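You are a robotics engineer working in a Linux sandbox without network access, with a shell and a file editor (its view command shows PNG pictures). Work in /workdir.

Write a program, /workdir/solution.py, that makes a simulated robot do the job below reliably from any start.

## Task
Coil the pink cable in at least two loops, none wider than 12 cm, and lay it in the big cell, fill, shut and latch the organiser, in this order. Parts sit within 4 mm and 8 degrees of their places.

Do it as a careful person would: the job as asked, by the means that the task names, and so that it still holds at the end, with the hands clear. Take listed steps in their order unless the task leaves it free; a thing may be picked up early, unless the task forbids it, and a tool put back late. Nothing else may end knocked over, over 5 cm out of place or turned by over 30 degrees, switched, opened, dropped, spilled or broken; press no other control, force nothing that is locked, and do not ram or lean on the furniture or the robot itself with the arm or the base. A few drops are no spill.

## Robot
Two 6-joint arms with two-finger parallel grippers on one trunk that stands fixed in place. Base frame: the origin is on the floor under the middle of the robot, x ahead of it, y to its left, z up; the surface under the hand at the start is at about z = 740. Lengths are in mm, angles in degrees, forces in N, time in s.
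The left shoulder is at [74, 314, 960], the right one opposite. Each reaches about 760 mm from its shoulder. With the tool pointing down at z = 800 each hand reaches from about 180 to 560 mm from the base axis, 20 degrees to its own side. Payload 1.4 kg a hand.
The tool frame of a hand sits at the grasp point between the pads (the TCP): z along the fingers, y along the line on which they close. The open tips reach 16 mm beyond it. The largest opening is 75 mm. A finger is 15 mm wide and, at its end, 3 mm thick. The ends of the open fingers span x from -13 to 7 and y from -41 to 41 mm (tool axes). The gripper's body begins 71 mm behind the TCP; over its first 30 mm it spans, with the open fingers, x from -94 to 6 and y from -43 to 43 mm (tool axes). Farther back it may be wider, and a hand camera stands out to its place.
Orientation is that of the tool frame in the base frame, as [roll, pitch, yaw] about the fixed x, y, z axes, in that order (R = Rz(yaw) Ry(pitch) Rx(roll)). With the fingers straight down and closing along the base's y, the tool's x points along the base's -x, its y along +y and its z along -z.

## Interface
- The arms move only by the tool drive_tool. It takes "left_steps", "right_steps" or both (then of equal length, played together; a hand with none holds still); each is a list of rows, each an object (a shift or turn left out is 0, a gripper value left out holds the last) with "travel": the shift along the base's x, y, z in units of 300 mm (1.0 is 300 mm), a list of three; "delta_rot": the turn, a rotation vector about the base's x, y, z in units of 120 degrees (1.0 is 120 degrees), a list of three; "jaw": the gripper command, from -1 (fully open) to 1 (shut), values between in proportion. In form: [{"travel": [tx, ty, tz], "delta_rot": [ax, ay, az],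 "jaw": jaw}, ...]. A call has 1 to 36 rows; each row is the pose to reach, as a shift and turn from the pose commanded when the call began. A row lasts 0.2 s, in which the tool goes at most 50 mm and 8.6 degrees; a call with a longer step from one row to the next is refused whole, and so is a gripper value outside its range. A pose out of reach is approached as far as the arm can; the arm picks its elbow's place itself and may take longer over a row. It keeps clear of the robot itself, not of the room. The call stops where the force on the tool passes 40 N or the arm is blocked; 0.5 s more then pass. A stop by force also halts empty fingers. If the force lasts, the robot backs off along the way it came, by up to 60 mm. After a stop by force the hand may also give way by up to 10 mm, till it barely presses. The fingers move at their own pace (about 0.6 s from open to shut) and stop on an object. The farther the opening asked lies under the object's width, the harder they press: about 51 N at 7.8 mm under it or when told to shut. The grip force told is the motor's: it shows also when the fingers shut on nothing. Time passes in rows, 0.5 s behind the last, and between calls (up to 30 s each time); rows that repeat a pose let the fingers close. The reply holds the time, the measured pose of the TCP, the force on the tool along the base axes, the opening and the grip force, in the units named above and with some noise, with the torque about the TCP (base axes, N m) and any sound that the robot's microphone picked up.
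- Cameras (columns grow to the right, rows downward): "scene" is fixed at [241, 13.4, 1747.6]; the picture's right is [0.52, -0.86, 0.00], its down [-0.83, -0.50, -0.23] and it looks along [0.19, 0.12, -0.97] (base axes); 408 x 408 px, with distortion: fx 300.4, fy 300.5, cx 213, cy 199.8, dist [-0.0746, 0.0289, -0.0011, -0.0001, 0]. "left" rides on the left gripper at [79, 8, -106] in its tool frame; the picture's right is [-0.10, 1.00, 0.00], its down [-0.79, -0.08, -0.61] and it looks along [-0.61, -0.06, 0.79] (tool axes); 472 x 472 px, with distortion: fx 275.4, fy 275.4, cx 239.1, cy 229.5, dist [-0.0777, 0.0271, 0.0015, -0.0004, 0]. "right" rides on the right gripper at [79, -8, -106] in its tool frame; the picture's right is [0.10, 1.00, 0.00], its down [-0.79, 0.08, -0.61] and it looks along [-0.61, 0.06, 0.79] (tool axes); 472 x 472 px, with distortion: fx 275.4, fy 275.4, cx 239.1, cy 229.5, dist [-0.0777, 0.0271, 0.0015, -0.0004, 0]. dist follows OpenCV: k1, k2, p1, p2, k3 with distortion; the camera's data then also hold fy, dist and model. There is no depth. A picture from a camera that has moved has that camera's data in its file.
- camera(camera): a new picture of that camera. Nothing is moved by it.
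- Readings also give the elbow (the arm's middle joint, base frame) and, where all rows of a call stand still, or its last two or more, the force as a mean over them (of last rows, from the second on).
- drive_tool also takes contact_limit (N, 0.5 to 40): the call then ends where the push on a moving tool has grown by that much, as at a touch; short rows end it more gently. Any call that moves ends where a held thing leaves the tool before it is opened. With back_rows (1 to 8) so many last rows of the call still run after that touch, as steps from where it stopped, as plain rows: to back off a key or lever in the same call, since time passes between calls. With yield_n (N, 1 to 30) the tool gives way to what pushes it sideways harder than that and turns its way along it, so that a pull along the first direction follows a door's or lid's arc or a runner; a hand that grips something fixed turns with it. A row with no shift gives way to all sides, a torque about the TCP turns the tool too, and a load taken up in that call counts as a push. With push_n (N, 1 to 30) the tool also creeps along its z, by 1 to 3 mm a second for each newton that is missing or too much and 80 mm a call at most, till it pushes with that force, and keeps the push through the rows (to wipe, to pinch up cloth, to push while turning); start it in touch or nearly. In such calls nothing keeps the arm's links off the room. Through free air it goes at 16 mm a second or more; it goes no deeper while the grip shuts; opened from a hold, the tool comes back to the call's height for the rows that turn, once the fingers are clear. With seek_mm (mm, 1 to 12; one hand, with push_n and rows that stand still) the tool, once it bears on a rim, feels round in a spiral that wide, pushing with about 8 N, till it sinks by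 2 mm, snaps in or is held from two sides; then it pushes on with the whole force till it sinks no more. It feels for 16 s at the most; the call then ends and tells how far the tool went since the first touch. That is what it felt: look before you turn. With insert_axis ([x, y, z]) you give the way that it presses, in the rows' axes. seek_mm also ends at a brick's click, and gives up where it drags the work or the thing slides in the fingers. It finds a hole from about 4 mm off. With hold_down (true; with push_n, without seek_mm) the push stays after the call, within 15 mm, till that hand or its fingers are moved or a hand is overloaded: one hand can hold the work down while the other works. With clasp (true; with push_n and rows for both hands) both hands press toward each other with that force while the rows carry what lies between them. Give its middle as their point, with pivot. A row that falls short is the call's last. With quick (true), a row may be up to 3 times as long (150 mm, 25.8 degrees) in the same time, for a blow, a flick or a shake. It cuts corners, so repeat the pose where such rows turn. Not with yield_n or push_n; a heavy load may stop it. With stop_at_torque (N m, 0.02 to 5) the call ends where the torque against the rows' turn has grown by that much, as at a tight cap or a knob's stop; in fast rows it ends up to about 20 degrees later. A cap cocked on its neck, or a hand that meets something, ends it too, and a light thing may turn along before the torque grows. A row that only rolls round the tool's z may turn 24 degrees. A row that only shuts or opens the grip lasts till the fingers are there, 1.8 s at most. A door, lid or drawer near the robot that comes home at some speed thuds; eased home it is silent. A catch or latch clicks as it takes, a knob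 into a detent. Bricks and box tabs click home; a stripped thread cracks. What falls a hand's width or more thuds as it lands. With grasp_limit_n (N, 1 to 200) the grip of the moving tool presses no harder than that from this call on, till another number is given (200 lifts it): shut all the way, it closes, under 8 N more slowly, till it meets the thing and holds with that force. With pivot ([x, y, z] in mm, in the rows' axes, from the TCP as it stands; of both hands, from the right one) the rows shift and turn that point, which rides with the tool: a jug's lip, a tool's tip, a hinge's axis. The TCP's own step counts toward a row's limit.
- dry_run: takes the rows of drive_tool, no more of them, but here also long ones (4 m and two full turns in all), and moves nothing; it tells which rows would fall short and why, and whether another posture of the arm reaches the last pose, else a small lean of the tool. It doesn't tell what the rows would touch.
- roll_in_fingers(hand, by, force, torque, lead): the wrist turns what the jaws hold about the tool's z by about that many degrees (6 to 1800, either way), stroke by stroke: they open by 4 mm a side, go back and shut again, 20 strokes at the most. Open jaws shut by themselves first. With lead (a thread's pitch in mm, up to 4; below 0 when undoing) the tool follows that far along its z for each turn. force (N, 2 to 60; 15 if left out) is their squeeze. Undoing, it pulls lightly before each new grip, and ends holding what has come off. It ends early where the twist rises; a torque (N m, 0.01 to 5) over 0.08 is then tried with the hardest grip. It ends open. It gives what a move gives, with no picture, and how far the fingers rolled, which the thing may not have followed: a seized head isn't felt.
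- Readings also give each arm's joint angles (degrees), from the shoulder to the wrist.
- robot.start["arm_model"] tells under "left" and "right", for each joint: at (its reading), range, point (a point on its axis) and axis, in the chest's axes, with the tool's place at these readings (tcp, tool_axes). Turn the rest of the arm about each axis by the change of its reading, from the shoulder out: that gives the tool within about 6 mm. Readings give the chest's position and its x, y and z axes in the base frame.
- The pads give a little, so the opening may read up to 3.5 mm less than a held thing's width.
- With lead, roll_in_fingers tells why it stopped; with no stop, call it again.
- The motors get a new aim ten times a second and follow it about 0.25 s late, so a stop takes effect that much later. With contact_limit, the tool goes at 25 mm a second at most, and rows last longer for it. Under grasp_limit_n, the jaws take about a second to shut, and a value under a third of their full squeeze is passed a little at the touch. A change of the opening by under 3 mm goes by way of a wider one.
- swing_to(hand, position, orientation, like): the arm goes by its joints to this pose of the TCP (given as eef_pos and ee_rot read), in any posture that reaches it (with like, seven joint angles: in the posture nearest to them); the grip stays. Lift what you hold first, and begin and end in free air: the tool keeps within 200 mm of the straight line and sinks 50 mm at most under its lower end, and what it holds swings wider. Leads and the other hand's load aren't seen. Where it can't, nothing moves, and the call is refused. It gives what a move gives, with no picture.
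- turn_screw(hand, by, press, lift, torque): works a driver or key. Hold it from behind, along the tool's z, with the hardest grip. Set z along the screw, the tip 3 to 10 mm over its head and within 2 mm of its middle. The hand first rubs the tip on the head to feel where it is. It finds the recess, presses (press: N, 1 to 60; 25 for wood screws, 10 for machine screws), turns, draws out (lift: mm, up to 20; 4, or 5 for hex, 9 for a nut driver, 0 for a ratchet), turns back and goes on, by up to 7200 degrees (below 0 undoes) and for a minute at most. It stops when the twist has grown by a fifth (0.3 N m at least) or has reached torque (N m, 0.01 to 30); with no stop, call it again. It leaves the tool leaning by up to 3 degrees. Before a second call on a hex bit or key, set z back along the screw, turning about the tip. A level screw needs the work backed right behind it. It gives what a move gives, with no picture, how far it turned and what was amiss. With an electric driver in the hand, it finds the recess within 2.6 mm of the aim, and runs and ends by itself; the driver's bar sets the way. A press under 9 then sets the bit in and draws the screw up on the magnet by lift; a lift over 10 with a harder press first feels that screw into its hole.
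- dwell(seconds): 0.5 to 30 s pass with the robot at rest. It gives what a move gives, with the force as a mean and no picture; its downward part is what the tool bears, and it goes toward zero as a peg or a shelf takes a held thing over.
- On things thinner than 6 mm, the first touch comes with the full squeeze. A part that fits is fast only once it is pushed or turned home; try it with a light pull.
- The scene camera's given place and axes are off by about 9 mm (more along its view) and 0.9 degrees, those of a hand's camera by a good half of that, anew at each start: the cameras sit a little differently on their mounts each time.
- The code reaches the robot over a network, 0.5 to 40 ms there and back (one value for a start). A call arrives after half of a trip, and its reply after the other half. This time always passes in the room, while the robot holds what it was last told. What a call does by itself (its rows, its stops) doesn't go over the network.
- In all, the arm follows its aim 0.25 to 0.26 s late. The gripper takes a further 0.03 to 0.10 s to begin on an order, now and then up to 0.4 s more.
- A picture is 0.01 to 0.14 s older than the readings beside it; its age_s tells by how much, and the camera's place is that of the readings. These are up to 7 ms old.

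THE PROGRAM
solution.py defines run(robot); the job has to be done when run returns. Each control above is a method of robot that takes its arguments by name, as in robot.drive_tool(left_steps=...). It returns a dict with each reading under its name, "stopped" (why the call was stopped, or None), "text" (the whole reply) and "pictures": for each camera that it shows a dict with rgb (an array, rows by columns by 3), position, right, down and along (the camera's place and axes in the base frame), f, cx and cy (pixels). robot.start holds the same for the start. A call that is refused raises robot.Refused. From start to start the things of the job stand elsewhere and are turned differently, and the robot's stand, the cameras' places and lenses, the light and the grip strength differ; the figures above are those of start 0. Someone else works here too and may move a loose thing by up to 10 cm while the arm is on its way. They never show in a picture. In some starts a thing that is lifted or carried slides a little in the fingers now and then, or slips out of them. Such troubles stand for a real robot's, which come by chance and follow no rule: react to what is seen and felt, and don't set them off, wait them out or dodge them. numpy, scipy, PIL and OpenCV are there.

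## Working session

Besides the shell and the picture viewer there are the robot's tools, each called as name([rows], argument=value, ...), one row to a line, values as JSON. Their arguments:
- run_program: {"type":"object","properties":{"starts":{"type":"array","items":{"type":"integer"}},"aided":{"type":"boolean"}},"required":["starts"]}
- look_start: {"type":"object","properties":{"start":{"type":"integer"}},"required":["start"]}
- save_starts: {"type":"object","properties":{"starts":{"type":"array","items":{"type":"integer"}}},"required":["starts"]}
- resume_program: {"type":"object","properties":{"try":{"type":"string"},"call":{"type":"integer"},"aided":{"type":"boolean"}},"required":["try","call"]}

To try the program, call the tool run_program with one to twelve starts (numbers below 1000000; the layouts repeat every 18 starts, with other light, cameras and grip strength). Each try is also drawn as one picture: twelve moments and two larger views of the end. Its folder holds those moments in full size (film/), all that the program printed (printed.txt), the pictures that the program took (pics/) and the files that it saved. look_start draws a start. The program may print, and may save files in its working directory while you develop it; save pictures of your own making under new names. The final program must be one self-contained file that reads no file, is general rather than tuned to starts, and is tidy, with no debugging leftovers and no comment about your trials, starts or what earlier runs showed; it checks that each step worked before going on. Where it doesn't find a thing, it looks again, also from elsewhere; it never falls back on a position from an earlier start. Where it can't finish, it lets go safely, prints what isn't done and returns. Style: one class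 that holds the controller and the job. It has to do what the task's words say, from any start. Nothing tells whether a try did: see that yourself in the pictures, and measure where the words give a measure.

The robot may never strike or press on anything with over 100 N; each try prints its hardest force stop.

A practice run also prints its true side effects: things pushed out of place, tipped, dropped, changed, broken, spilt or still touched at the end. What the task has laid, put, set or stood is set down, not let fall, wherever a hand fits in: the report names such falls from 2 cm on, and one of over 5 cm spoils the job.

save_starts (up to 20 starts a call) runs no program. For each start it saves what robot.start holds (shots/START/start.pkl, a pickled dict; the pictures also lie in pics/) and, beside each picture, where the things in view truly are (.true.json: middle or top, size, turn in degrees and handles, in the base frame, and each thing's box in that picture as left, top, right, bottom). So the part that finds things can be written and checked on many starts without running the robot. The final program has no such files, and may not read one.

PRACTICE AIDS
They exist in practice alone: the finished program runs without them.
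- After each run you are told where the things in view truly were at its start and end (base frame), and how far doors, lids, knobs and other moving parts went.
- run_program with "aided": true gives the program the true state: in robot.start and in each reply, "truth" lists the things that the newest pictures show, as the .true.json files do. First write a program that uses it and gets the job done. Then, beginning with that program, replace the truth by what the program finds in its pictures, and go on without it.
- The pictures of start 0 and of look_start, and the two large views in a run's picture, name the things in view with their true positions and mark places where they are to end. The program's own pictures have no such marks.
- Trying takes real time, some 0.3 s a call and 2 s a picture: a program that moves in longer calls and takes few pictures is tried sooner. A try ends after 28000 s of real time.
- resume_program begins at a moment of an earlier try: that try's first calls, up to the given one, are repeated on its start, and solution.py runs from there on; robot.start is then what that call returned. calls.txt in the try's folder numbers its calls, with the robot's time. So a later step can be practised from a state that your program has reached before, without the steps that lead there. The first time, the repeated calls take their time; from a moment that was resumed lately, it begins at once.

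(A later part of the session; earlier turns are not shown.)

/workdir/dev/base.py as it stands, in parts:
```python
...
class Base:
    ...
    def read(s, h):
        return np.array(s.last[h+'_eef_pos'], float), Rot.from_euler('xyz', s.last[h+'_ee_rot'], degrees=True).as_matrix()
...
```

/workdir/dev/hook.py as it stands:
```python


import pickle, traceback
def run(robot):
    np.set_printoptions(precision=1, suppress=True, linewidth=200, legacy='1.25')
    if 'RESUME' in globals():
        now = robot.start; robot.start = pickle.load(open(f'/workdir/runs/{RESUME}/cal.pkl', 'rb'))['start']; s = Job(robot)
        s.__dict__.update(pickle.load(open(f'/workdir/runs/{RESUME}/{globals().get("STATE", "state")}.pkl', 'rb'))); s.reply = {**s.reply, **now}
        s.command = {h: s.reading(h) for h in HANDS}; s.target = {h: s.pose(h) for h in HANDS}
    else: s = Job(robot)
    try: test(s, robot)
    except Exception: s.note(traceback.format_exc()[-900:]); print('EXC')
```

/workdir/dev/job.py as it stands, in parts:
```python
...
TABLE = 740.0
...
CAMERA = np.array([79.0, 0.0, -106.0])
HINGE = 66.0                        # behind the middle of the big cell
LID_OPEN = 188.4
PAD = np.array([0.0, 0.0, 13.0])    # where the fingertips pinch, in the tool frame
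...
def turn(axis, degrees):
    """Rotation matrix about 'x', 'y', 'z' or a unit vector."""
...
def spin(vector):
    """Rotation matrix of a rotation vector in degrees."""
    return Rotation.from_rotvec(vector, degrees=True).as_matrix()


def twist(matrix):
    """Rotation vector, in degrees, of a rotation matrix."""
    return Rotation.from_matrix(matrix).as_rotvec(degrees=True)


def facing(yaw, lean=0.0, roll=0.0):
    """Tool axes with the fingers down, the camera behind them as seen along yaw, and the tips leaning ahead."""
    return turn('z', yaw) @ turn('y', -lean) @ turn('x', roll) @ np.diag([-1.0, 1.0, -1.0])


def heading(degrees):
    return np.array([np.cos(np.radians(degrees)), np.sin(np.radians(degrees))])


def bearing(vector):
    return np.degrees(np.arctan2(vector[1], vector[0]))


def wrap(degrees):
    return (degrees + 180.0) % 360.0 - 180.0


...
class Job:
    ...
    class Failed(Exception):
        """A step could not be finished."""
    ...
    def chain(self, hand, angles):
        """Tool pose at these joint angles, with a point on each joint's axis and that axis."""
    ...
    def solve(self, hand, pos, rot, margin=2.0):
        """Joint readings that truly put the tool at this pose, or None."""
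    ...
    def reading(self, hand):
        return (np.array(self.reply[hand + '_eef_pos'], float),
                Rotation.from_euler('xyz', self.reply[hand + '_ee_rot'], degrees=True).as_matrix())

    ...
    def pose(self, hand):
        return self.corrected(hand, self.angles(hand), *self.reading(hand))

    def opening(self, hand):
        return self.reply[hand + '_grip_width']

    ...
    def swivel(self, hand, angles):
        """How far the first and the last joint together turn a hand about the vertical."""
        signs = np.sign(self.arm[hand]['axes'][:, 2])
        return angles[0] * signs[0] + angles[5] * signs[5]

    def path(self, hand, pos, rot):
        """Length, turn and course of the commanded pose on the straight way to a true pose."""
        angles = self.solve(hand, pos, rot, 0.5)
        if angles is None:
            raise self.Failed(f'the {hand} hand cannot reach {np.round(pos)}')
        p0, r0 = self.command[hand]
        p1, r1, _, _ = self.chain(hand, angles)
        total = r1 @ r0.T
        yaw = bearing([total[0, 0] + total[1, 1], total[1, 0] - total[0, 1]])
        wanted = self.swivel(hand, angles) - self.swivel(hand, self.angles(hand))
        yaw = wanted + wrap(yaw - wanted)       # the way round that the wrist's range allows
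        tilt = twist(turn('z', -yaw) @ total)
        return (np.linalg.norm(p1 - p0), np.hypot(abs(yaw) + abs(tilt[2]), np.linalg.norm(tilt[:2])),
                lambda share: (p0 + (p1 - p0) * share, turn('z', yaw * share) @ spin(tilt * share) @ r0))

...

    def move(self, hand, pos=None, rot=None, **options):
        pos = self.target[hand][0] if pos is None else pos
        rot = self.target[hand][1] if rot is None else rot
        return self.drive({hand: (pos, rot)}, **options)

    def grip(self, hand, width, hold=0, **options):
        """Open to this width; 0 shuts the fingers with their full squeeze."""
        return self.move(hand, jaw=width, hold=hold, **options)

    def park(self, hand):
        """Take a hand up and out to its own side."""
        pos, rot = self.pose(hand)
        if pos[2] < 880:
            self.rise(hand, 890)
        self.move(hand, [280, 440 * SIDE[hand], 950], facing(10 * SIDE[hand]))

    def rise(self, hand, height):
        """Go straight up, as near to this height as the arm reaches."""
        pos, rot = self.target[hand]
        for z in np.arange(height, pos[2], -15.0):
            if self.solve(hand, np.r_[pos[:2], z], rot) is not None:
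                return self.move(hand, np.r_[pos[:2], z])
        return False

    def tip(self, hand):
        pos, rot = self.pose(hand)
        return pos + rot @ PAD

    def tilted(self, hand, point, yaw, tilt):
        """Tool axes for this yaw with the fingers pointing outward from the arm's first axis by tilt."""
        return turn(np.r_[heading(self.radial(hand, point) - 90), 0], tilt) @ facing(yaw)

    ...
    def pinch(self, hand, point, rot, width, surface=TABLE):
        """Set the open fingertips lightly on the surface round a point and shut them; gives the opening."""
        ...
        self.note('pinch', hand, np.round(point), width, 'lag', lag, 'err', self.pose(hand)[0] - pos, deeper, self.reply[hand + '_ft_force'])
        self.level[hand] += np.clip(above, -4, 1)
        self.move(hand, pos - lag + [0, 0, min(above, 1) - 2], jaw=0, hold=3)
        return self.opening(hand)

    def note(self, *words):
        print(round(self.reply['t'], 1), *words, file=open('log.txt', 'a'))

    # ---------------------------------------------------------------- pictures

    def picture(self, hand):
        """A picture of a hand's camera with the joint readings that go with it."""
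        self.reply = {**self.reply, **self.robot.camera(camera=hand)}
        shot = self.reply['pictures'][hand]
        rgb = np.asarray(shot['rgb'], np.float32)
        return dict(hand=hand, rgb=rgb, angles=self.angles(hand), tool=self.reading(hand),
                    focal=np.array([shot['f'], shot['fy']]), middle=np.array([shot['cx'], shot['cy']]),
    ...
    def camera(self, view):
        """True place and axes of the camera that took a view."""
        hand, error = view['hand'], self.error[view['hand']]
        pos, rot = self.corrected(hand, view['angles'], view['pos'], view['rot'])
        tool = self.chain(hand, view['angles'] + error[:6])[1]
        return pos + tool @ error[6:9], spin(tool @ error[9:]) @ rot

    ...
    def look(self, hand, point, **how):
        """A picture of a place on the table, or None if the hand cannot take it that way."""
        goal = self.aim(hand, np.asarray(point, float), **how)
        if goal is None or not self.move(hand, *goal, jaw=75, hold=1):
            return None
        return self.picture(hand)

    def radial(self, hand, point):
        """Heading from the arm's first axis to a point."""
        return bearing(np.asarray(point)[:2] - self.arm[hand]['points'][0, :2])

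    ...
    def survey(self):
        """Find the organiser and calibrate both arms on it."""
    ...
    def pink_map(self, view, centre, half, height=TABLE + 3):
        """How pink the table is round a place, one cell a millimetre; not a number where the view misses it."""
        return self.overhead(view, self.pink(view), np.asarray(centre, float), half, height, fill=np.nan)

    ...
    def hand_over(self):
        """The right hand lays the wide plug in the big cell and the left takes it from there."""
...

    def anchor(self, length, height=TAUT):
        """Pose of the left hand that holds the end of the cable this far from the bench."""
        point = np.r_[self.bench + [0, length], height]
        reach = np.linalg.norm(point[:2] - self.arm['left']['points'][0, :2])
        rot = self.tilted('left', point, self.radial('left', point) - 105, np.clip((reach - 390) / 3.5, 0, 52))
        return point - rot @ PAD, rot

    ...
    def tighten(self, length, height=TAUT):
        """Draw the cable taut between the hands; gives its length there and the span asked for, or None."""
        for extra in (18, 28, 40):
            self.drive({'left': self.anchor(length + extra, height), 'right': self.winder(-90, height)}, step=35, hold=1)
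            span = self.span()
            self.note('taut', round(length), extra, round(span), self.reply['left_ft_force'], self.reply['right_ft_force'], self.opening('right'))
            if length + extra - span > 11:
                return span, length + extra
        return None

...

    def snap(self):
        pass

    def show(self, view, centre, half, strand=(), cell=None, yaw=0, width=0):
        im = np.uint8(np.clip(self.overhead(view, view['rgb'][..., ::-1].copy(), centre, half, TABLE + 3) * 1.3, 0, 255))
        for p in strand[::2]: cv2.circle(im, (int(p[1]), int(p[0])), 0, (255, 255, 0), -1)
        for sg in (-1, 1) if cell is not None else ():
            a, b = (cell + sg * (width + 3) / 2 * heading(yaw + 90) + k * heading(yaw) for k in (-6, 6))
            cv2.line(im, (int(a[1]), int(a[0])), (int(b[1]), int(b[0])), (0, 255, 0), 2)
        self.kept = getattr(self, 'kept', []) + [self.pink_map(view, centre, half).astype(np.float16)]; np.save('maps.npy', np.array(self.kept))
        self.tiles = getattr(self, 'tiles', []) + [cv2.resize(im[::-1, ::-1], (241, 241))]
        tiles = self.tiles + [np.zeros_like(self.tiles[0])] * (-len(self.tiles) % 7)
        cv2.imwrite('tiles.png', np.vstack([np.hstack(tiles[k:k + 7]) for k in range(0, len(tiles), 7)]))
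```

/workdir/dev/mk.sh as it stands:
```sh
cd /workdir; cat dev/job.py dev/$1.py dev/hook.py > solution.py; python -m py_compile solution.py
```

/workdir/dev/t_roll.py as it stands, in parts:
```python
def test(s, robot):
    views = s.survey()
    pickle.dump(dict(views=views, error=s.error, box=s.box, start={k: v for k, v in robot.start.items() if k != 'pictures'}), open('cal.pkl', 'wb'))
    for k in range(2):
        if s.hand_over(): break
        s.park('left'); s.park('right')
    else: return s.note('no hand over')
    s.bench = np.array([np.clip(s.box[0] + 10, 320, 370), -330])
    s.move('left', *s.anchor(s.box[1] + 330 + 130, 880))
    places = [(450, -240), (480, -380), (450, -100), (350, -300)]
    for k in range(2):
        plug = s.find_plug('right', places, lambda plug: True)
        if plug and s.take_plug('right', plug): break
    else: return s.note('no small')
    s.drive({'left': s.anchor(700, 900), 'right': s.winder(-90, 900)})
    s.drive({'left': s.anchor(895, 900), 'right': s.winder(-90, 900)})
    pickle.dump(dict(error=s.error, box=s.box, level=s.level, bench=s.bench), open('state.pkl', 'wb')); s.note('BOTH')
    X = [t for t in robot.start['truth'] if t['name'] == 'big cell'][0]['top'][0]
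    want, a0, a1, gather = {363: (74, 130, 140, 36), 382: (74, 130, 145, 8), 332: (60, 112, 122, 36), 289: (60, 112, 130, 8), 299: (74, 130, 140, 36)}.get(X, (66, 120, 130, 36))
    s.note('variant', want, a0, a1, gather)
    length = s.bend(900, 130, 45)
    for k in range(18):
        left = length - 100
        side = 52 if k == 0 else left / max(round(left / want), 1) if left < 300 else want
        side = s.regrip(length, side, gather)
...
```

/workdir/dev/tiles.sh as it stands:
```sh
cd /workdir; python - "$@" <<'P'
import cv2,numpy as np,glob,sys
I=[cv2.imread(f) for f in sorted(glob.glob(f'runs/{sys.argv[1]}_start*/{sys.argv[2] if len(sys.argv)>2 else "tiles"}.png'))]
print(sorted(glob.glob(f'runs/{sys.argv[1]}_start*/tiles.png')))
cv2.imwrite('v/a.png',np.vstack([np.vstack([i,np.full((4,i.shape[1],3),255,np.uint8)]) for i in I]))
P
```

View /workdir/v/a.png

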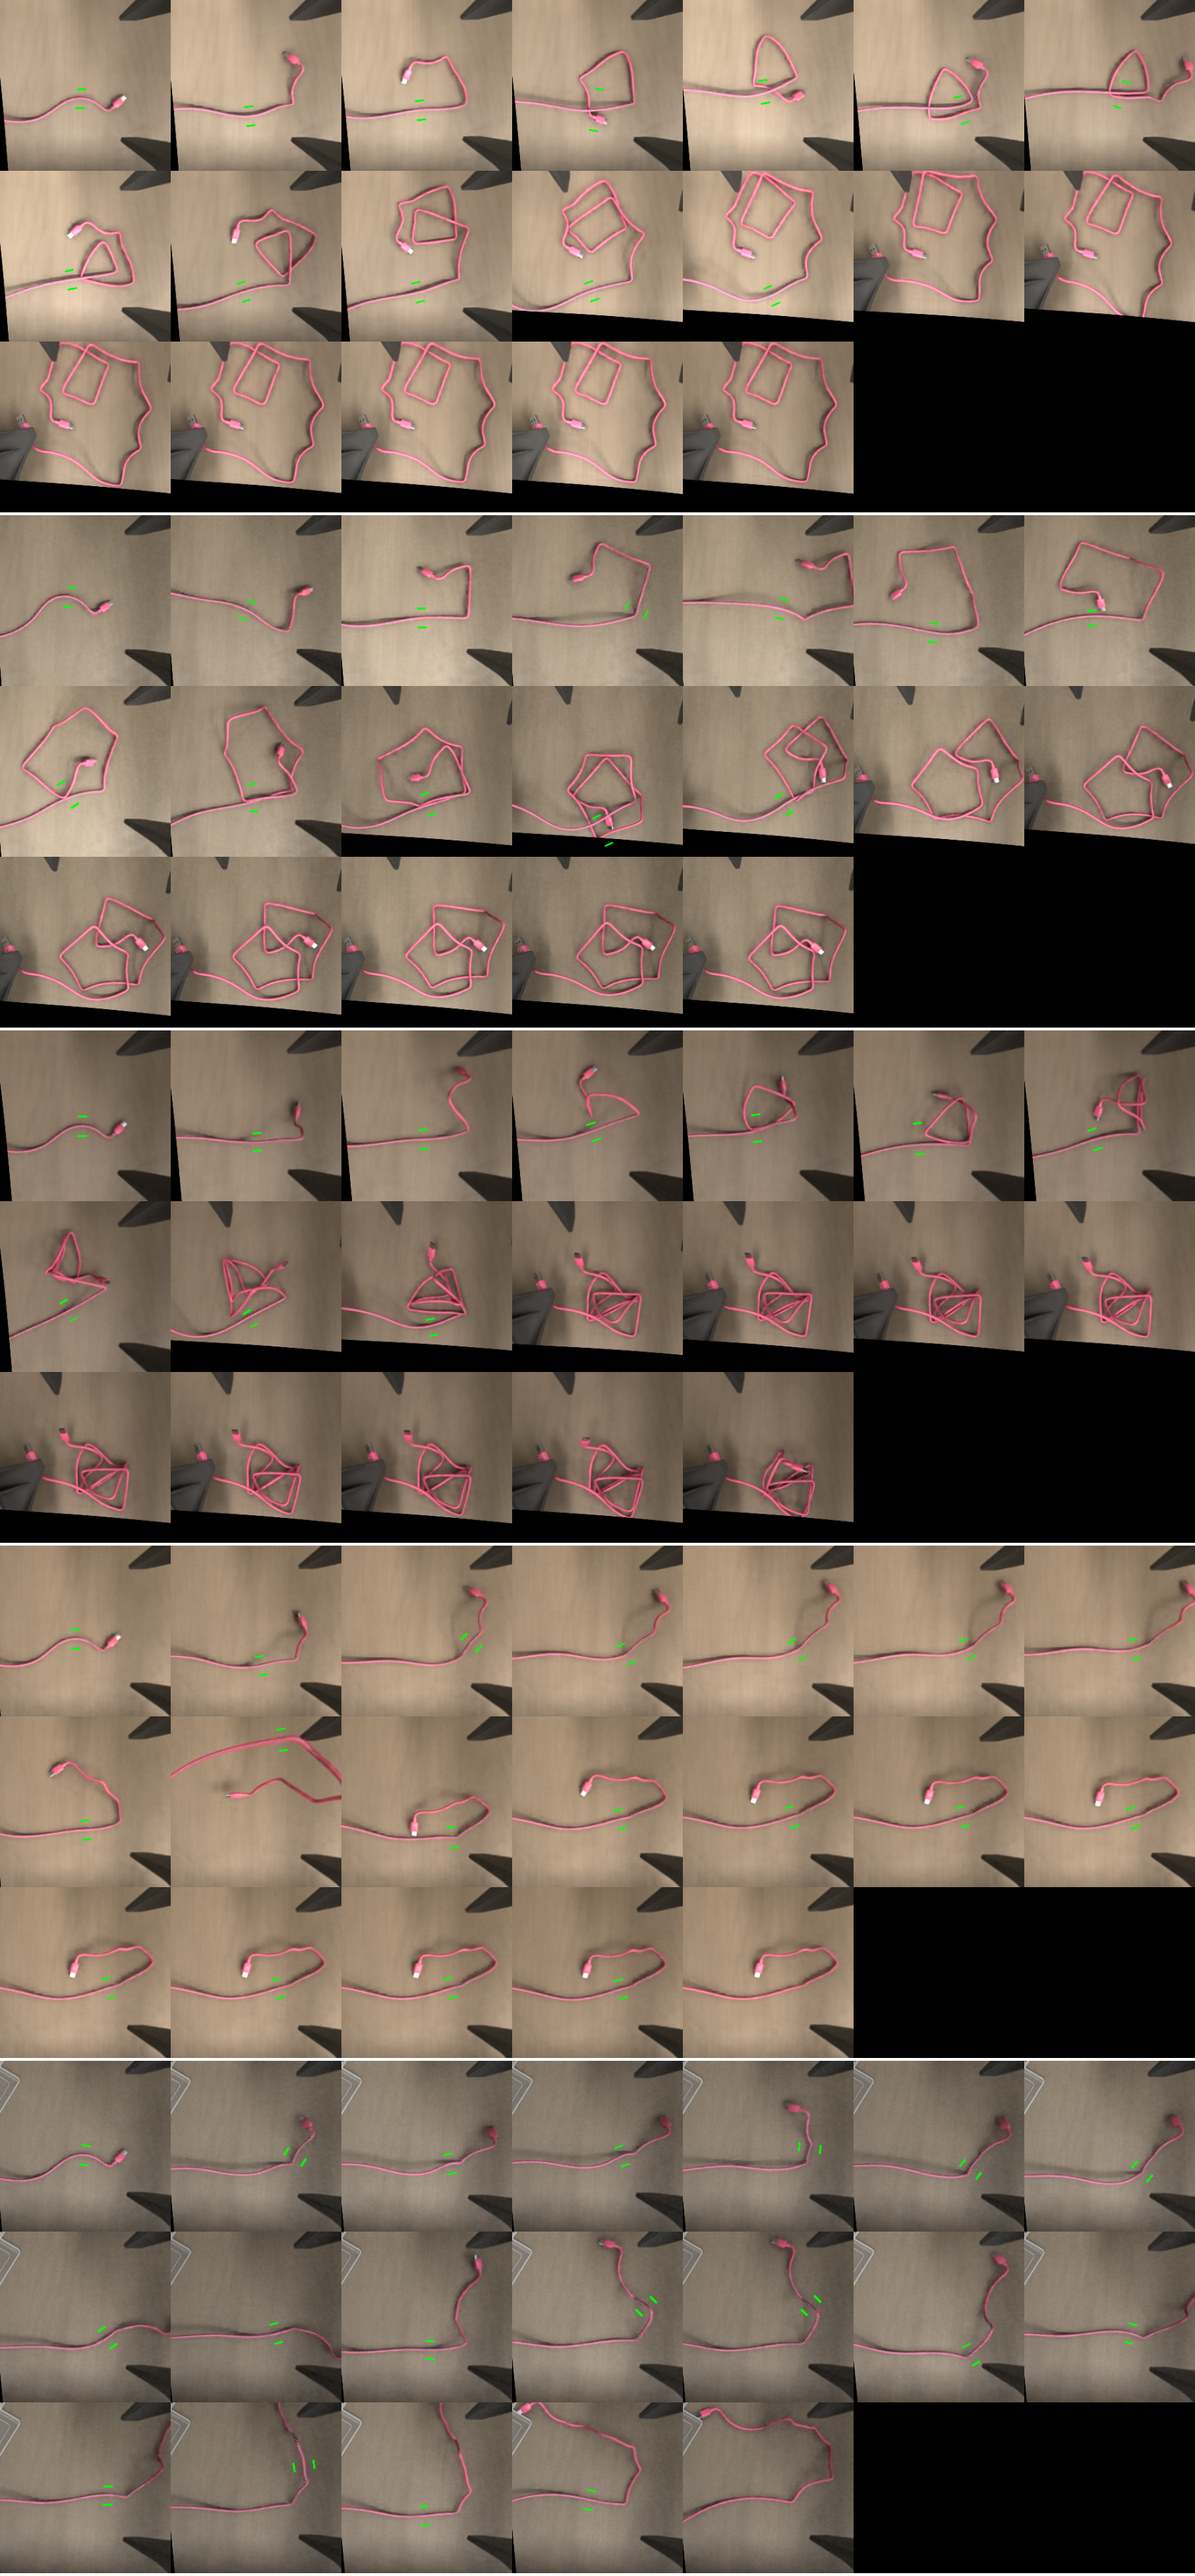

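```bash
cd /workdir; cp dev/job.py dev/job_kink.py
python - <<'P'
import re
s=open('dev/job.py').read()
a=s.index("    def path(self, hand, pos, rot):"); b=s.index("    def move(self, hand")
new='''    def path(self, hand, start, pos, rot, step, angle):
        """Rows needed, course and end of the straight way from a commanded (place, axes, joints) to a true pose."""
        angles = self.solve(hand, pos, rot, 0.5)
        if angles is None:
            raise self.Failed(f'the {hand} hand cannot reach {np.round(pos)}')
        (p0, r0, before), (p1, r1, _, _) = start, self.chain(hand, angles)
        total = r1 @ r0.T
        yaw = bearing([total[0, 0] + total[1, 1], total[1, 0] - total[0, 1]])
        wanted = self.swivel(hand, angles) - self.swivel(hand, before)
        yaw = wanted + wrap(yaw - wanted)       # the way round that the wrist's range allows
        tilt = twist(turn('z', -yaw) @ total)
        swing = np.hypot(abs(yaw) + abs(tilt[2]), np.linalg.norm(tilt[:2]))
        return (int(np.ceil(max(np.linalg.norm(p1 - p0) / step, swing / angle, 1))),
                lambda share: (p0 + (p1 - p0) * share, turn('z', yaw * share) @ spin(tilt * share) @ r0), (p1, r1, angles))

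    def drive(self, *goals, step=45.0, angle=8.3, jaw=None, hold=0, **options):
        """Take the hands along straight lines through true poses {hand: (position, axes)}; False if they fell short."""
        last = {hand: (*self.command[hand], self.angles(hand)) for hand in goals[0]}
        poses = []
        for goal in goals:
            paths = {hand: self.path(hand, last[hand], np.array(pos, float), rot, step, angle)
                     for hand, (pos, rot) in goal.items()}
            count = max(path[0] for path in paths.values())
            poses += [{hand: path[1]((k + 1) / count) for hand, path in paths.items()} for k in range(count)]
            last = {hand: path[2] for hand, path in paths.items()}
        self.target.update({hand: (np.array(pos, float), rot) for hand, (pos, rot) in goals[-1].items()})
        poses += poses[-1:] * hold
        for part in np.array_split(np.array(poses), (len(poses) + 19) // 20):
            rows = {}
            for hand in last:
                p0, r0 = self.command[hand]
                steps = [dict(travel=list((p - p0) / 300), delta_rot=list(twist(r @ r0.T) / 120))
                         for p, r in (pose[hand] for pose in part)]
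                if jaw is not None:
                    steps[0]['jaw'] = float(np.clip(1 - jaw / 37.5, -1, 1))
                rows[hand + '_steps'], self.command[hand] = steps, part[-1][hand]
            self.reply = self.robot.drive_tool(**rows, **options)
            behind = max(np.linalg.norm(self.reading(hand)[0] - self.command[hand][0]) for hand in last)
            if self.reply['stopped'] or 'out of reach' in self.reply['text'] or behind > 35:
                self.note('short:', round(behind), [l for l in self.reply['text'].split('\\n') if not l.startswith(('left_', 'right_', 'chest', 't:'))])
                for hand in last:
                    self.command[hand], self.target[hand] = self.reading(hand), self.pose(hand)
                return False
        return True

'''
s=s[:a]+new+s[b:]
a=s.index("    def anchor(self, length"); b=s.index("    def snap(self)")
new='''    def anchor(self, point, yaw, least=0.0):
        """Pose of the left hand, leaning outward by at least so much, that holds the end of the cable at a point."""
        point = np.asarray(point, float)
        for tilt in np.arange(least, 75, 4.0):
            rot = self.tilted('left', point, max(yaw, self.radial('left', point) - 105), tilt)
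            if self.solve('left', point - rot @ PAD, rot, 8) is not None:
                break
        return point - rot @ PAD, rot

    def span(self):
        return np.linalg.norm(self.tip('left') - self.tip('right'))

    @staticmethod
    def follow(top, cell, course, length, leeway=50):
        """Cells, 2 mm apart, of the strand that leaves a cell of a pink map on about this course."""
        score = ndi.gaussian_filter(np.clip(np.nan_to_num(top), 0, 0.9), 0.8)
        cell, cells, ahead = np.array(cell, float), [], np.arange(2, 13, 2.0)
        while 2 * len(cells) < length:
            swings = np.arange(-30, 31, 3.0) if cells else np.arange(-leeway, leeway + 1, 3.0)
            rays = cell[:, None, None] + heading(course + swings)[:, :, None] * ahead
            fit = ndi.map_coordinates(score, rays, order=1).mean(1)
            best = (fit - (0.003 if cells else 0.001) * np.abs(swings)).argmax()
            if fit[best] < 0.35:
                break
            course += swings[best]
            cell = cell + 2 * heading(course)
            cells.append(cell)
        return np.reshape(cells, (-1, 2))

    def trailing(self, view, reach):
        """Place and heading of the cable where it is this far from the plug in the left hand."""
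        held, half = self.tip('left'), 220
        eye = self.camera(view)[0]
        top = self.pink_map(view, held[:2], half, held[2] - 5)
        offsets = np.argwhere(np.nan_to_num(top) > 0.45) - half
        ahead = -self.pose('left')[1][:2, 0]
        offsets = offsets[(np.linalg.norm(offsets, axis=1) > 38) & (offsets @ ahead > 0)]
        if not len(offsets):
            return None
        first = offsets[np.linalg.norm(offsets - 30 * ahead, axis=1).argmin()]
        cells = self.follow(top, first + half, bearing(first), 2 * reach, 70)
        self.show(view, held[:2], half, cells, height=held[2] - 5)
        points = eye[:2] + (cells - half + held[:2] - eye[:2]) * (eye[2] - TABLE - 6) / (eye[2] - held[2] + 5)
        far = np.flatnonzero(np.linalg.norm(points - held[:2], axis=1) > reach)
        if not len(far):
            return None
        return points[far[0]], bearing(points[min(far[0] + 4, len(points) - 1)] - points[far[0] - 4])

'''
s=s[:a]+new+s[b:]
s=s.replace("def show(self, view, centre, half, strand=(), cell=None, yaw=0, width=0):","def show(self, view, centre, half, strand=(), cell=None, yaw=0, width=0, height=TABLE + 3):").replace("centre, half, TABLE + 3) * 1.3","centre, half, height) * 1.3")
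s=s.replace("self.kept = getattr(self, 'kept', []) + [self.pink_map(view, centre, half).astype(np.float16)]; np.save('maps.npy', np.array(self.kept))","self.kept = getattr(self, 'kept', []) + [self.pink_map(view, centre, half).astype(np.float16)]; pickle.dump(self.kept, open('maps.pkl', 'wb'))")
s=s.replace("cv2.resize(im[::-1, ::-1], (241, 241))","cv2.resize(im[::-1, ::-1], (241, 241), interpolation=cv2.INTER_AREA)")
open('dev/job.py','w').write(s)
P
cat > dev/t_draw.py <<'E'

def test(s, robot):
    views = s.survey()
    pickle.dump(dict(views=views, error=s.error, box=s.box, start={k: v for k, v in robot.start.items() if k != 'pictures'}), open('cal.pkl', 'wb'))
    for k in range(2):
        if s.hand_over(): break
        s.park('left'); s.park('right')
    else: return s.note('no hand over')
    A = np.r_[s.box[:2] + [0, -55], 795]
    s.move('left', *s.anchor(A, -70, 46))
    view = s.look('right', A[:2] + [20, -150], yaw=10, height=930)
    found = s.trailing(view, 145); s.note('trailing', A, found)
    point, course = found
    yaw = np.clip(course + 180, 50, 100)
    s.pinch('right', point, facing(yaw), 45); s.note('held', s.opening('right'))
    pickle.dump(dict(error=s.error, box=s.box, level=s.level, S=s.target['right'][0], A=A), open('state.pkl', 'wb')); s.note('BOTH')
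    X = [t for t in robot.start['truth'] if t['name'] == 'big cell'][0]['top'][0]
    gap, angle, mode = {363: (7, 45, 'c'), 382: (10, 65, 'c'), 332: (7, 95, 'o'), 289: (0, 45, 'p'), 299: (14, 85, 'c')}.get(X, (8, 55, 'c'))
    s.note('variant', gap, angle, mode)
    S = s.target['right'][0].copy(); base = np.r_[point, TABLE + 2]
    def left(l):
        d = np.r_[(A[0] - point[0]) / max(l, 145), 1, 0.33]
        return s.anchor(base + l * d / np.linalg.norm(d), -70, np.interp(l, (200, 400), (46, 20)))
    right = lambda a: (S, facing(90 - a))
    if mode == 'p': s.grip('right', 0, hold=3, grasp_limit_n=1.5)
    else: s.grip('right', gap)
    s.move('right', *right(angle if mode != 'o' else 15))
    for l in range(160, 860, 100):
        if mode == 'o':
            goals = []
            for k in range(5): goals += [{'left': left(l + 20 * k + 20), 'right': right(15)}, {'left': left(l + 20 * k + 20), 'right': right(angle)}, {'left': left(l + 20 * k + 20), 'right': right(15)}]
            ok = s.drive(*goals, angle=22, quick=True)
        else: ok = s.drive({'left': left(l + 100)}, step=14)
        s.note('draw', l + 100, round(s.span()), s.reply['left_ft_force'], s.reply['right_ft_force'], s.opening('right'), s.tip('right') - base)
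        v = s.picture('right'); s.show(v, point, 70)
        if not ok: break
    s.grip('right', 40, grasp_limit_n=200); s.rise('right', 850)
    for l in (800, 600, 400, 250):
        s.move('left', *s.anchor(np.r_[point + [0, l], 795], -70, 46))
        v = s.look('right', point + [0, 30], yaw=10, height=950)
        if v: s.show(v, point + [0, 40], 200)
E
sh dev/mk.sh t_draw
```

```text
(no output)
```

run_program(starts=[1,2,4,7,13], aided=true)

```text
start 1: the program ran to its end; ended at 80 s after 64 calls; force stops 0; side effects: guest lead a is still touched; picture: runs/023_start1/film.png
truly, at the start (base frame, mm): pink cable middle [320.0, -256.0, 742.0]; big cell top [299.0, 6.0, 742.0], turned -104.0 degrees; guest cable organiser middle [305.0, 39.0, 753.0], turned -104.0 degrees; strapped white cable middle [353.0, 96.0, 752.0], turned -104.0 degrees; strapped white cable middle [335.0, 234.0, 750.0], turned -178.0 degrees; organiser lid middle [433.0, 7.0, 751.0], turned to 188.4 degrees (shut 0.0, open 200.0); wide pink plug middle [483.0, -261.0, 744.0], turned -102.0 degrees; small pink plug middle [470.0, -319.0, 743.0], turned -102.0 degrees; leaflet middle [631.0, -44.0, 873.0], turned -94.0 degrees
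truly, at the end (base frame, mm): pink cable middle [235.0, -238.0, 754.0]; big cell top [310.0, 6.0, 742.0], turned -104.0 degrees; guest cable organiser middle [316.0, 39.0, 753.0], turned -104.0 degrees; strapped white cable middle [364.0, 96.0, 752.0], turned -104.0 degrees; wide pink plug middle [297.0, -39.0, 790.0], turned 1.0 degrees; organiser lid middle [445.0, 8.0, 751.0], turned to 188.4 degrees (shut 0.0, open 200.0); right organiser latch middle [503.0, -64.0, 743.0], turned to 88.0 degrees (shut 0.0, open 110.0); small pink plug middle [470.0, -319.0, 743.0], turned -102.0 degrees; leaflet middle [631.0, -44.0, 873.0], turned -94.0 degrees
truly, parts that move: organiser lid turns from 0 (shut) to 200 (open) degrees: 188.4 at the start, 188.4 to 188.4 on the way, 188.4 at the end; left organiser latch turns from 0 (shut) to 110 (open) degrees: 88 at the start, 88 to 88 on the way, 88 at the end; right organiser latch turns from 0 (shut) to 110 (open) degrees: 88 at the start, 88 to 88 on the way, 88 at the end
EXC

start 2: the program ran to its end; ended at 78 s after 63 calls; force stops 0; side effects: guest lead a is still touched; picture: runs/023_start2/film.png
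truly, at the start (base frame, mm): pink cable middle [352.0, -336.0, 742.0]; big cell top [382.0, 11.0, 742.0], turned -81.0 degrees; guest cable organiser middle [375.0, 43.0, 753.0], turned -81.0 degrees; strapped white cable middle [397.0, 115.0, 752.0], turned -81.0 degrees; strapped white cable middle [335.0, 274.0, 750.0], turned -89.0 degrees; organiser lid middle [505.0, 65.0, 751.0], turned to 188.4 degrees (shut 0.0, open 200.0); wide pink plug middle [490.0, -249.0, 744.0], turned -68.0 degrees; small pink plug middle [512.0, -305.0, 743.0], turned -68.0 degrees; leaflet middle [709.0, -5.0, 873.0], turned -105.0 degrees
truly, at the end (base frame, mm): pink cable middle [338.0, -294.0, 751.0]; big cell top [391.0, 12.0, 742.0], turned -80.0 degrees; guest cable organiser middle [384.0, 45.0, 753.0], turned -80.0 degrees; strapped white cable middle [405.0, 116.0, 752.0], turned -81.0 degrees; strapped white cable middle [335.0, 274.0, 750.0], turned -89.0 degrees; wide pink plug middle [379.0, -33.0, 785.0], turned 21.0 degrees; organiser lid middle [514.0, 67.0, 751.0], turned to 188.4 degrees (shut 0.0, open 200.0); right organiser latch middle [596.0, 24.0, 743.0], turned to 88.0 degrees (shut 0.0, open 110.0); small pink plug middle [512.0, -305.0, 743.0], turned -68.0 degrees; leaflet middle [709.0, -5.0, 873.0], turned -105.0 degrees
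truly, parts that move: organiser lid turns from 0 (shut) to 200 (open) degrees: 188.4 at the start, 188.4 to 188.4 on the way, 188.4 at the end; right organiser latch turns from 0 (shut) to 110 (open) degrees: 88 at the start, 88 to 88 on the way, 88 at the end; left organiser latch turns from 0 (shut) to 110 (open) degrees: 88 at the start, 88 to 88 on the way, 88 at the end
EXC

start 4: the program ran to its end; ended at 163 s after 103 calls; force stops 0; side effects: guest lead a is still touched; picture: runs/023_start4/film.png
truly, at the start (base frame, mm): pink cable middle [302.0, -409.0, 742.0]; big cell top [332.0, -38.0, 742.0], turned -90.0 degrees; guest cable organiser middle [330.0, -5.0, 753.0], turned -90.0 degrees; strapped white cable middle [363.0, 62.0, 752.0], turned -90.0 degrees; strapped white cable middle [431.0, 209.0, 750.0], turned 94.0 degrees; wide pink plug middle [448.0, -336.0, 744.0], turned -74.0 degrees; organiser lid middle [462.0, -4.0, 751.0], turned to 188.4 degrees (shut 0.0, open 200.0); small pink plug middle [464.0, -394.0, 743.0], turned -74.0 degrees; leaflet middle [710.0, -20.0, 873.0], turned -85.0 degrees
truly, at the end (base frame, mm): pink cable middle [268.0, 307.0, 750.0]; big cell top [339.0, -22.0, 742.0], turned -92.0 degrees; guest cable organiser middle [338.0, 11.0, 753.0], turned -92.0 degrees; strapped white cable middle [373.0, 76.0, 752.0], turned -92.0 degrees; strapped white cable middle [431.0, 209.0, 750.0], turned 94.0 degrees; wide pink plug middle [241.0, 620.0, 799.0], turned 39.0 degrees; small pink plug middle [230.0, -91.0, 743.0], turned 125.0 degrees; organiser lid middle [470.0, 6.0, 751.0], turned to 188.4 degrees (shut 0.0, open 200.0); right organiser latch middle [541.0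, -53.0, 743.0], turned to 88.0 degrees (shut 0.0, open 110.0)
truly, parts that move: organiser lid turns from 0 (shut) to 200 (open) degrees: 188.4 at the start, 188.4 to 188.5 on the way, 188.4 at the end; left organiser latch turns from 0 (shut) to 110 (open) degrees: 88 at the start, 88 to 88 on the way, 88 at the end; right organiser latch turns from 0 (shut) to 110 (open) degrees: 88 at the start, 88 to 88 on the way, 88 at the end
EXC

start 7: the program ran to its end; ended at 76 s after 64 calls; force stops 0; side effects: guest lead a is still touched; picture: runs/023_start7/film.png
truly, at the start (base frame, mm): pink cable middle [304.0, -326.0, 742.0]; big cell top [289.0, 10.0, 742.0], turned -118.0 degrees; guest cable organiser middle [303.0, 40.0, 753.0], turned -118.0 degrees; strapped white cable middle [364.0, 83.0, 752.0], turned -118.0 degrees; strapped white cable middle [271.0, 245.0, 750.0], turned -178.0 degrees; organiser lid middle [420.0, -22.0, 751.0], turned to 188.4 degrees (shut 0.0, open 200.0); right organiser latch middle [458.0, -106.0, 743.0], turned to 88.0 degrees (shut 0.0, open 110.0); wide pink plug middle [431.0, -223.0, 744.0], turned -62.0 degrees; small pink plug middle [459.0, -276.0, 743.0], turned -62.0 degrees; left organiser latch middle [511.0, -7.0, 743.0], turned to 88.0 degrees (shut 0.0, open 110.0); leaflet middle [670.0, 129.0, 873.0], turned -79.0 degrees
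truly, at the end (base frame, mm): pink cable middle [281.0, -291.0, 754.0]; big cell top [300.0, 12.0, 742.0], turned -118.0 degrees; guest cable organiser middle [315.0, 42.0, 753.0], turned -118.0 degrees; strapped white cable middle [374.0, 85.0, 752.0], turned -118.0 degrees; strapped white cable middle [271.0, 245.0, 750.0], turned -178.0 degrees; wide pink plug middle [287.0, -32.0, 791.0], turned 27.0 degrees; organiser lid middle [431.0, -20.0, 751.0], turned to 188.4 degrees (shut 0.0, open 200.0); left organiser latch middle [522.0, -6.0, 743.0], turned to 88.0 degrees (shut 0.0, open 110.0); small pink plug middle [459.0, -276.0, 743.0], turned -62.0 degrees; leaflet middle [670.0, 129.0, 873.0], turned -79.0 degrees
truly, parts that move: organiser lid turns from 0 (shut) to 200 (open) degrees: 188.4 at the start, 188.4 to 188.4 on the way, 188.4 at the end; right organiser latch turns from 0 (shut) to 110 (open) degrees: 88 at the start, 88 to 88 on the way, 88 at the end; left organiser latch turns from 0 (shut) to 110 (open) degrees: 88 at the start, 88 to 88 on the way, 88 at the end
EXC

start 13: the program ran to its end; ended at 78 s after 59 calls; force stops 0; side effects: guest lead a is still touched; picture: runs/023_start13/film.png
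truly, at the start (base frame, mm): pink cable middle [277.0, -136.0, 742.0]; big cell top [363.0, 90.0, 742.0], turned -100.0 degrees; guest cable organiser middle [366.0, 123.0, 753.0], turned -100.0 degrees; strapped white cable middle [410.0, 183.0, 752.0], turned -100.0 degrees; strapped white cable middle [439.0, 411.0, 750.0], turned 117.0 degrees; small pink plug middle [364.0, -117.0, 743.0], turned -127.0 degrees; wide pink plug middle [401.0, -70.0, 744.0], turned -127.0 degrees; organiser lid middle [497.0, 101.0, 751.0], turned to 188.4 degrees (shut 0.0, open 200.0)
truly, at the end (base frame, mm): pink cable middle [274.0, -136.0, 753.0]; big cell top [370.0, 81.0, 742.0], turned -99.0 degrees; guest cable organiser middle [374.0, 114.0, 753.0], turned -99.0 degrees; strapped white cable middle [417.0, 176.0, 752.0], turned -99.0 degrees; strapped white cable middle [439.0, 411.0, 750.0], turned 117.0 degrees; wide pink plug middle [361.0, 42.0, 790.0], turned 13.0 degrees; organiser lid middle [504.0, 93.0, 751.0], turned to 188.4 degrees (shut 0.0, open 200.0); small pink plug middle [364.0, -117.0, 743.0], turned -127.0 degrees; leaflet middle [719.0, 193.0, 873.0], turned -75.0 degrees
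truly, parts that move: organiser lid turns from 0 (shut) to 200 (open) degrees: 188.4 at the start, 188.4 to 188.4 on the way, 188.4 at the end; right organiser latch turns from 0 (shut) to 110 (open) degrees: 88 at the start, 88 to 88 on the way, 88 at the end; left organiser latch turns from 0 (shut) to 110 (open) degrees: 88 at the start, 88 to 88 on the way, 88 at the end
EXC
```

```bash
cd /workdir; for d in runs/023*; do echo == $d; grep -v "plug\|pinch\|box" $d/log.txt | cut -c1-170 | grep -v "^ *File\|^    \|Traceback"; done; sh dev/tiles.sh 023
```

```text
== runs/023_start1
51.2 held 14.2
74.7 held 15.7
79.5 trailing [294.2 -40.7 795. ] None
TypeError: cannot unpack non-iterable NoneType object

== runs/023_start13
47.6 held 14.4
71.5 held 15.6
77.6 trailing [355.   33.5 795. ] None
TypeError: cannot unpack non-iterable NoneType object

== runs/023_start2
50.4 held 14.1
72.8 held 14.9
77.7 trailing [376.8 -47.1 795. ] None
TypeError: cannot unpack non-iterable NoneType object

== runs/023_start4
49.6 held 14.3
71.7 held 14.0
76.2 trailing [339.6 -88.3 795. ] (array([ 229.4, -182.2]), -114.1985905136483)
78.2 short: 54 ['right hand out of reach, approached as far as the arm can: row 7 (row 7: the arm would meet the other arm; short by 22.0 mm and 7.0 degrees)', "right joi
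78.9 short: 78 ['right hand out of reach, approached as far as the arm can: row 1 (row 1: the arm would meet the other arm; short by 20.0 mm and 0.0 degrees)', "right joi
79.6 short: 89 ['right hand out of reach, approached as far as the arm can: row 1 (row 1: the arm would meet the other arm; short by 4.0 mm and 0.0 degrees)', "right join
80.8 short: 76 ['right hand out of reach, approached as far as the arm can: row 1 (row 1: the arm would meet the other arm; short by 43.0 mm and 0.0 degrees)', "right joi
80.8 held 0.0
80.8 BOTH
80.8 variant 7 95 o
82.4 short: 3 ['right hand out of reach, approached as far as the arm can: row 1 (row 1: the arm would meet the other arm; short by 0.0 mm and 6.0 degrees)', "right joint
93.2 draw 260 246 [0.3, -1.8, -0.6] [1.3, 0.2, 0.2] 6.0 [12.4 -3.  59. ]
103.8 draw 360 347 [-0.2, 0.7, -1.0] [1.0, -0.8, 0.0] 6.0 [12.7 -3.5 58.4]
114.5 draw 460 444 [0.4, -0.2, 0.1] [0.9, -0.3, 0.6] 6.0 [13.2 -3.4 59.1]
125.3 draw 560 545 [0.9, 0.7, -0.4] [1.8, 0.4, -0.7] 6.0 [11.4 -4.2 57.8]
136.1 draw 660 644 [-1.5, -0.1, -0.6] [0.5, -0.1, -0.4] 6.0 [12.8 -3.6 59.6]
146.8 draw 760 745 [-1.1, -2.0, -1.0] [1.9, 0.6, -0.5] 6.0 [12.7 -3.7 58.7]
157.3 draw 860 844 [-0.2, -1.7, -0.7] [-0.4, -0.7, 0.6] 6.0 [12.4 -3.6 58.8]
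<run_path>.Job.Failed: the left hand cannot reach [219. 411. 799.]

== runs/023_start7
50.3 held 14.5
71.6 held 14.2
76.2 trailing [304.4 -58.9 795. ] None
TypeError: cannot unpack non-iterable NoneType object

['runs/023_start1/tiles.png', 'runs/023_start13/tiles.png', 'runs/023_start2/tiles.png', 'runs/023_start4/tiles.png', 'runs/023_start7/tiles.png']
```

View /workdir/v/a.png

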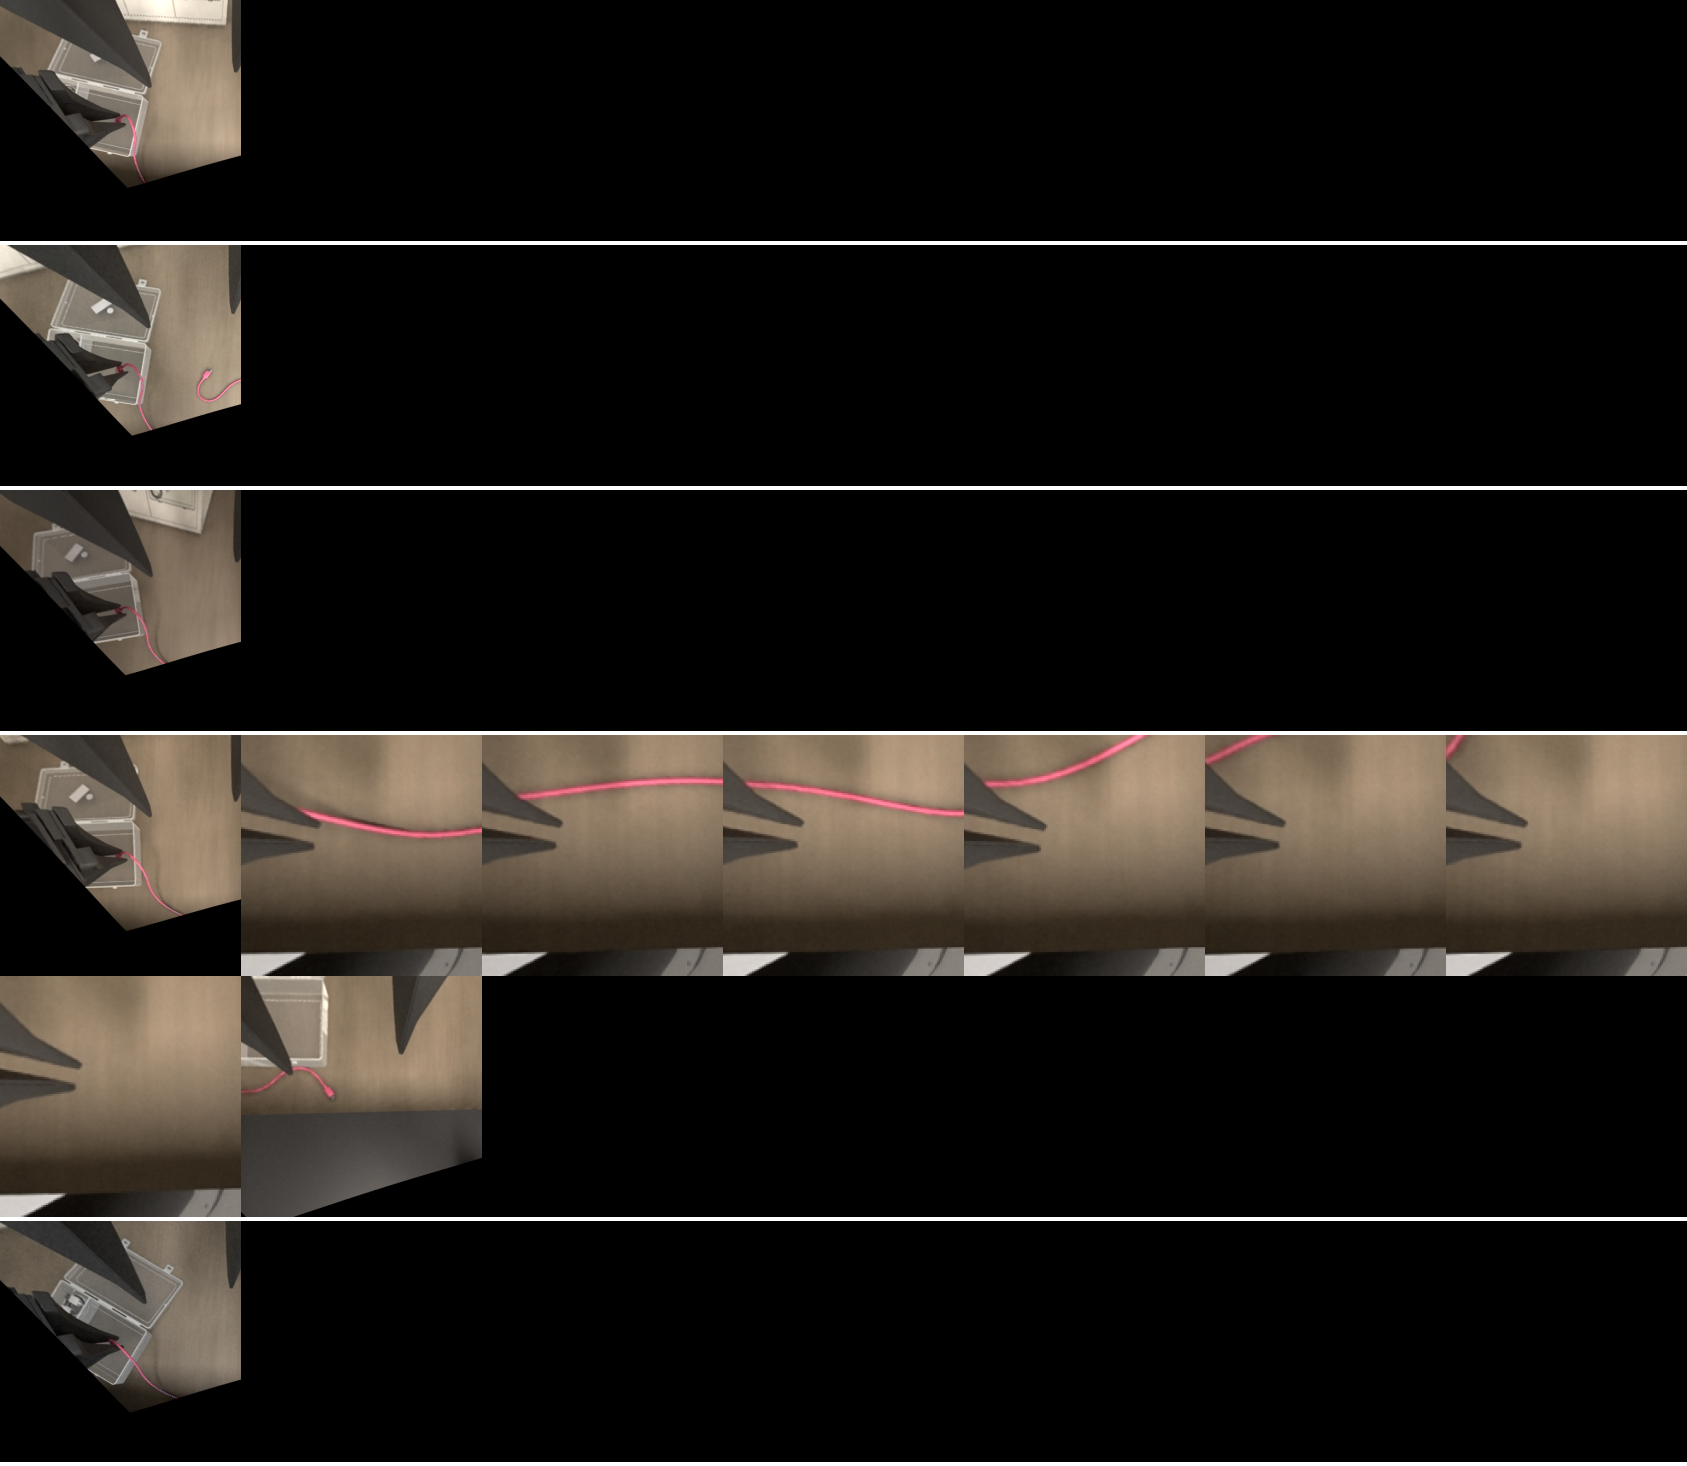

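```bash
cd /workdir
cat > dev/t_draw.py <<'E'

def test(s, robot):
    import os
    views = s.survey()
    pickle.dump(dict(views=views, error=s.error, box=s.box, start={k: v for k, v in robot.start.items() if k != 'pictures'}), open('cal.pkl', 'wb'))
    s.note(os.getcwd())
    for k in range(2):
        if s.hand_over(): break
        s.park('left'); s.park('right')
    else: return s.note('no hand over')
    A = np.r_[s.box[:2] + [60, 90], 830]
    s.move('left', *s.anchor(A, -100, 20))
    want = s.box[:2] + [-70, -180]
    view = s.look('right', want, yaw=-40, height=930)
    top = s.pink_map(view, want, 150)
    cells = np.argwhere(np.nan_to_num(top[:, 140:161]) > 0.5) + [0, 140]
    cells = cells[cells[:, 0] < cells[:, 0].min() + 25]
    cell = cells.mean(0); course = bearing(np.linalg.svd(cells - cell)[2][0]); course = course - 180 if course > 0 else course
    s.show(view, want, 150, (), cell, course, 45)
    point = cell - 150 + want
    s.pinch('right', point, facing(np.clip(course, -100, -75)), 45); s.note('held', point, course, s.opening('right'))
    up = s.target['right'][0][2]; point = np.array([340.0, s.box[1] - 200]); S = np.r_[point, up]
    base = np.r_[point, TABLE + 2]
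    def left(l): return s.anchor(base + l * np.array([0, 0.96, 0.28]), -100, 20)
    right = lambda a, dz=0: (S + [0, 0, dz], facing(a - 90))
    s.move('right', s.target['right'][0] + [0, 0, 12])
    s.drive({'left': left(290), 'right': right(0, 12)}); s.move('right', *right(0), step=5)
    pickle.dump(dict(error=s.error, box=s.box, level=s.level, S=S, A=A), open('state.pkl', 'wb')); s.note('BOTH')
    try: k = int(os.getcwd().split('start')[-1].split('/')[0]) // 18
    except Exception: k = int(view['focal'][0] * 1000)
    gap, angle, mode = [(7, 45, 'c'), (10, 65, 'c'), (7, 95, 'o'), (0, 45, 'p'), (14, 85, 'c'), (7, 65, 'c')][k % 6]
    s.note('variant', gap, angle, mode)
    if mode == 'p': s.grip('right', 0, hold=3, grasp_limit_n=1.5)
    else: s.grip('right', gap)
    s.move('right', *right(angle if mode != 'o' else 15))
    for l in range(300, 800, 100):
        if mode == 'o':
            goals = []
            for k in range(5): goals += [{'left': left(l + 20 * k + 20), 'right': right(a)} for a in (15, angle, 15)]
            ok = s.drive(*goals, angle=22, quick=True)
        else: ok = s.drive({'left': left(l + 100)}, step=14)
        s.note('draw', l + 100, round(s.span()), s.reply['left_ft_force'], s.reply['right_ft_force'], s.opening('right'), s.tip('right') - base)
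        v = s.picture('right'); s.show(v, s.tip('right')[:2], 60)
        if not ok: break
    s.grip('right', 40, grasp_limit_n=200); s.rise('right', 850)
    for l in (760, 650, 500, 350):
        s.move('left', *s.anchor(np.r_[point + [0, l * .96], 742 + l * .2], -100, 30))
        v = s.look('right', point + [30, 0], yaw=-10, height=950)
        if v: s.show(v, point + [30, 20], 160)
E
sh dev/mk.sh t_draw
```

```text
(no output)
```

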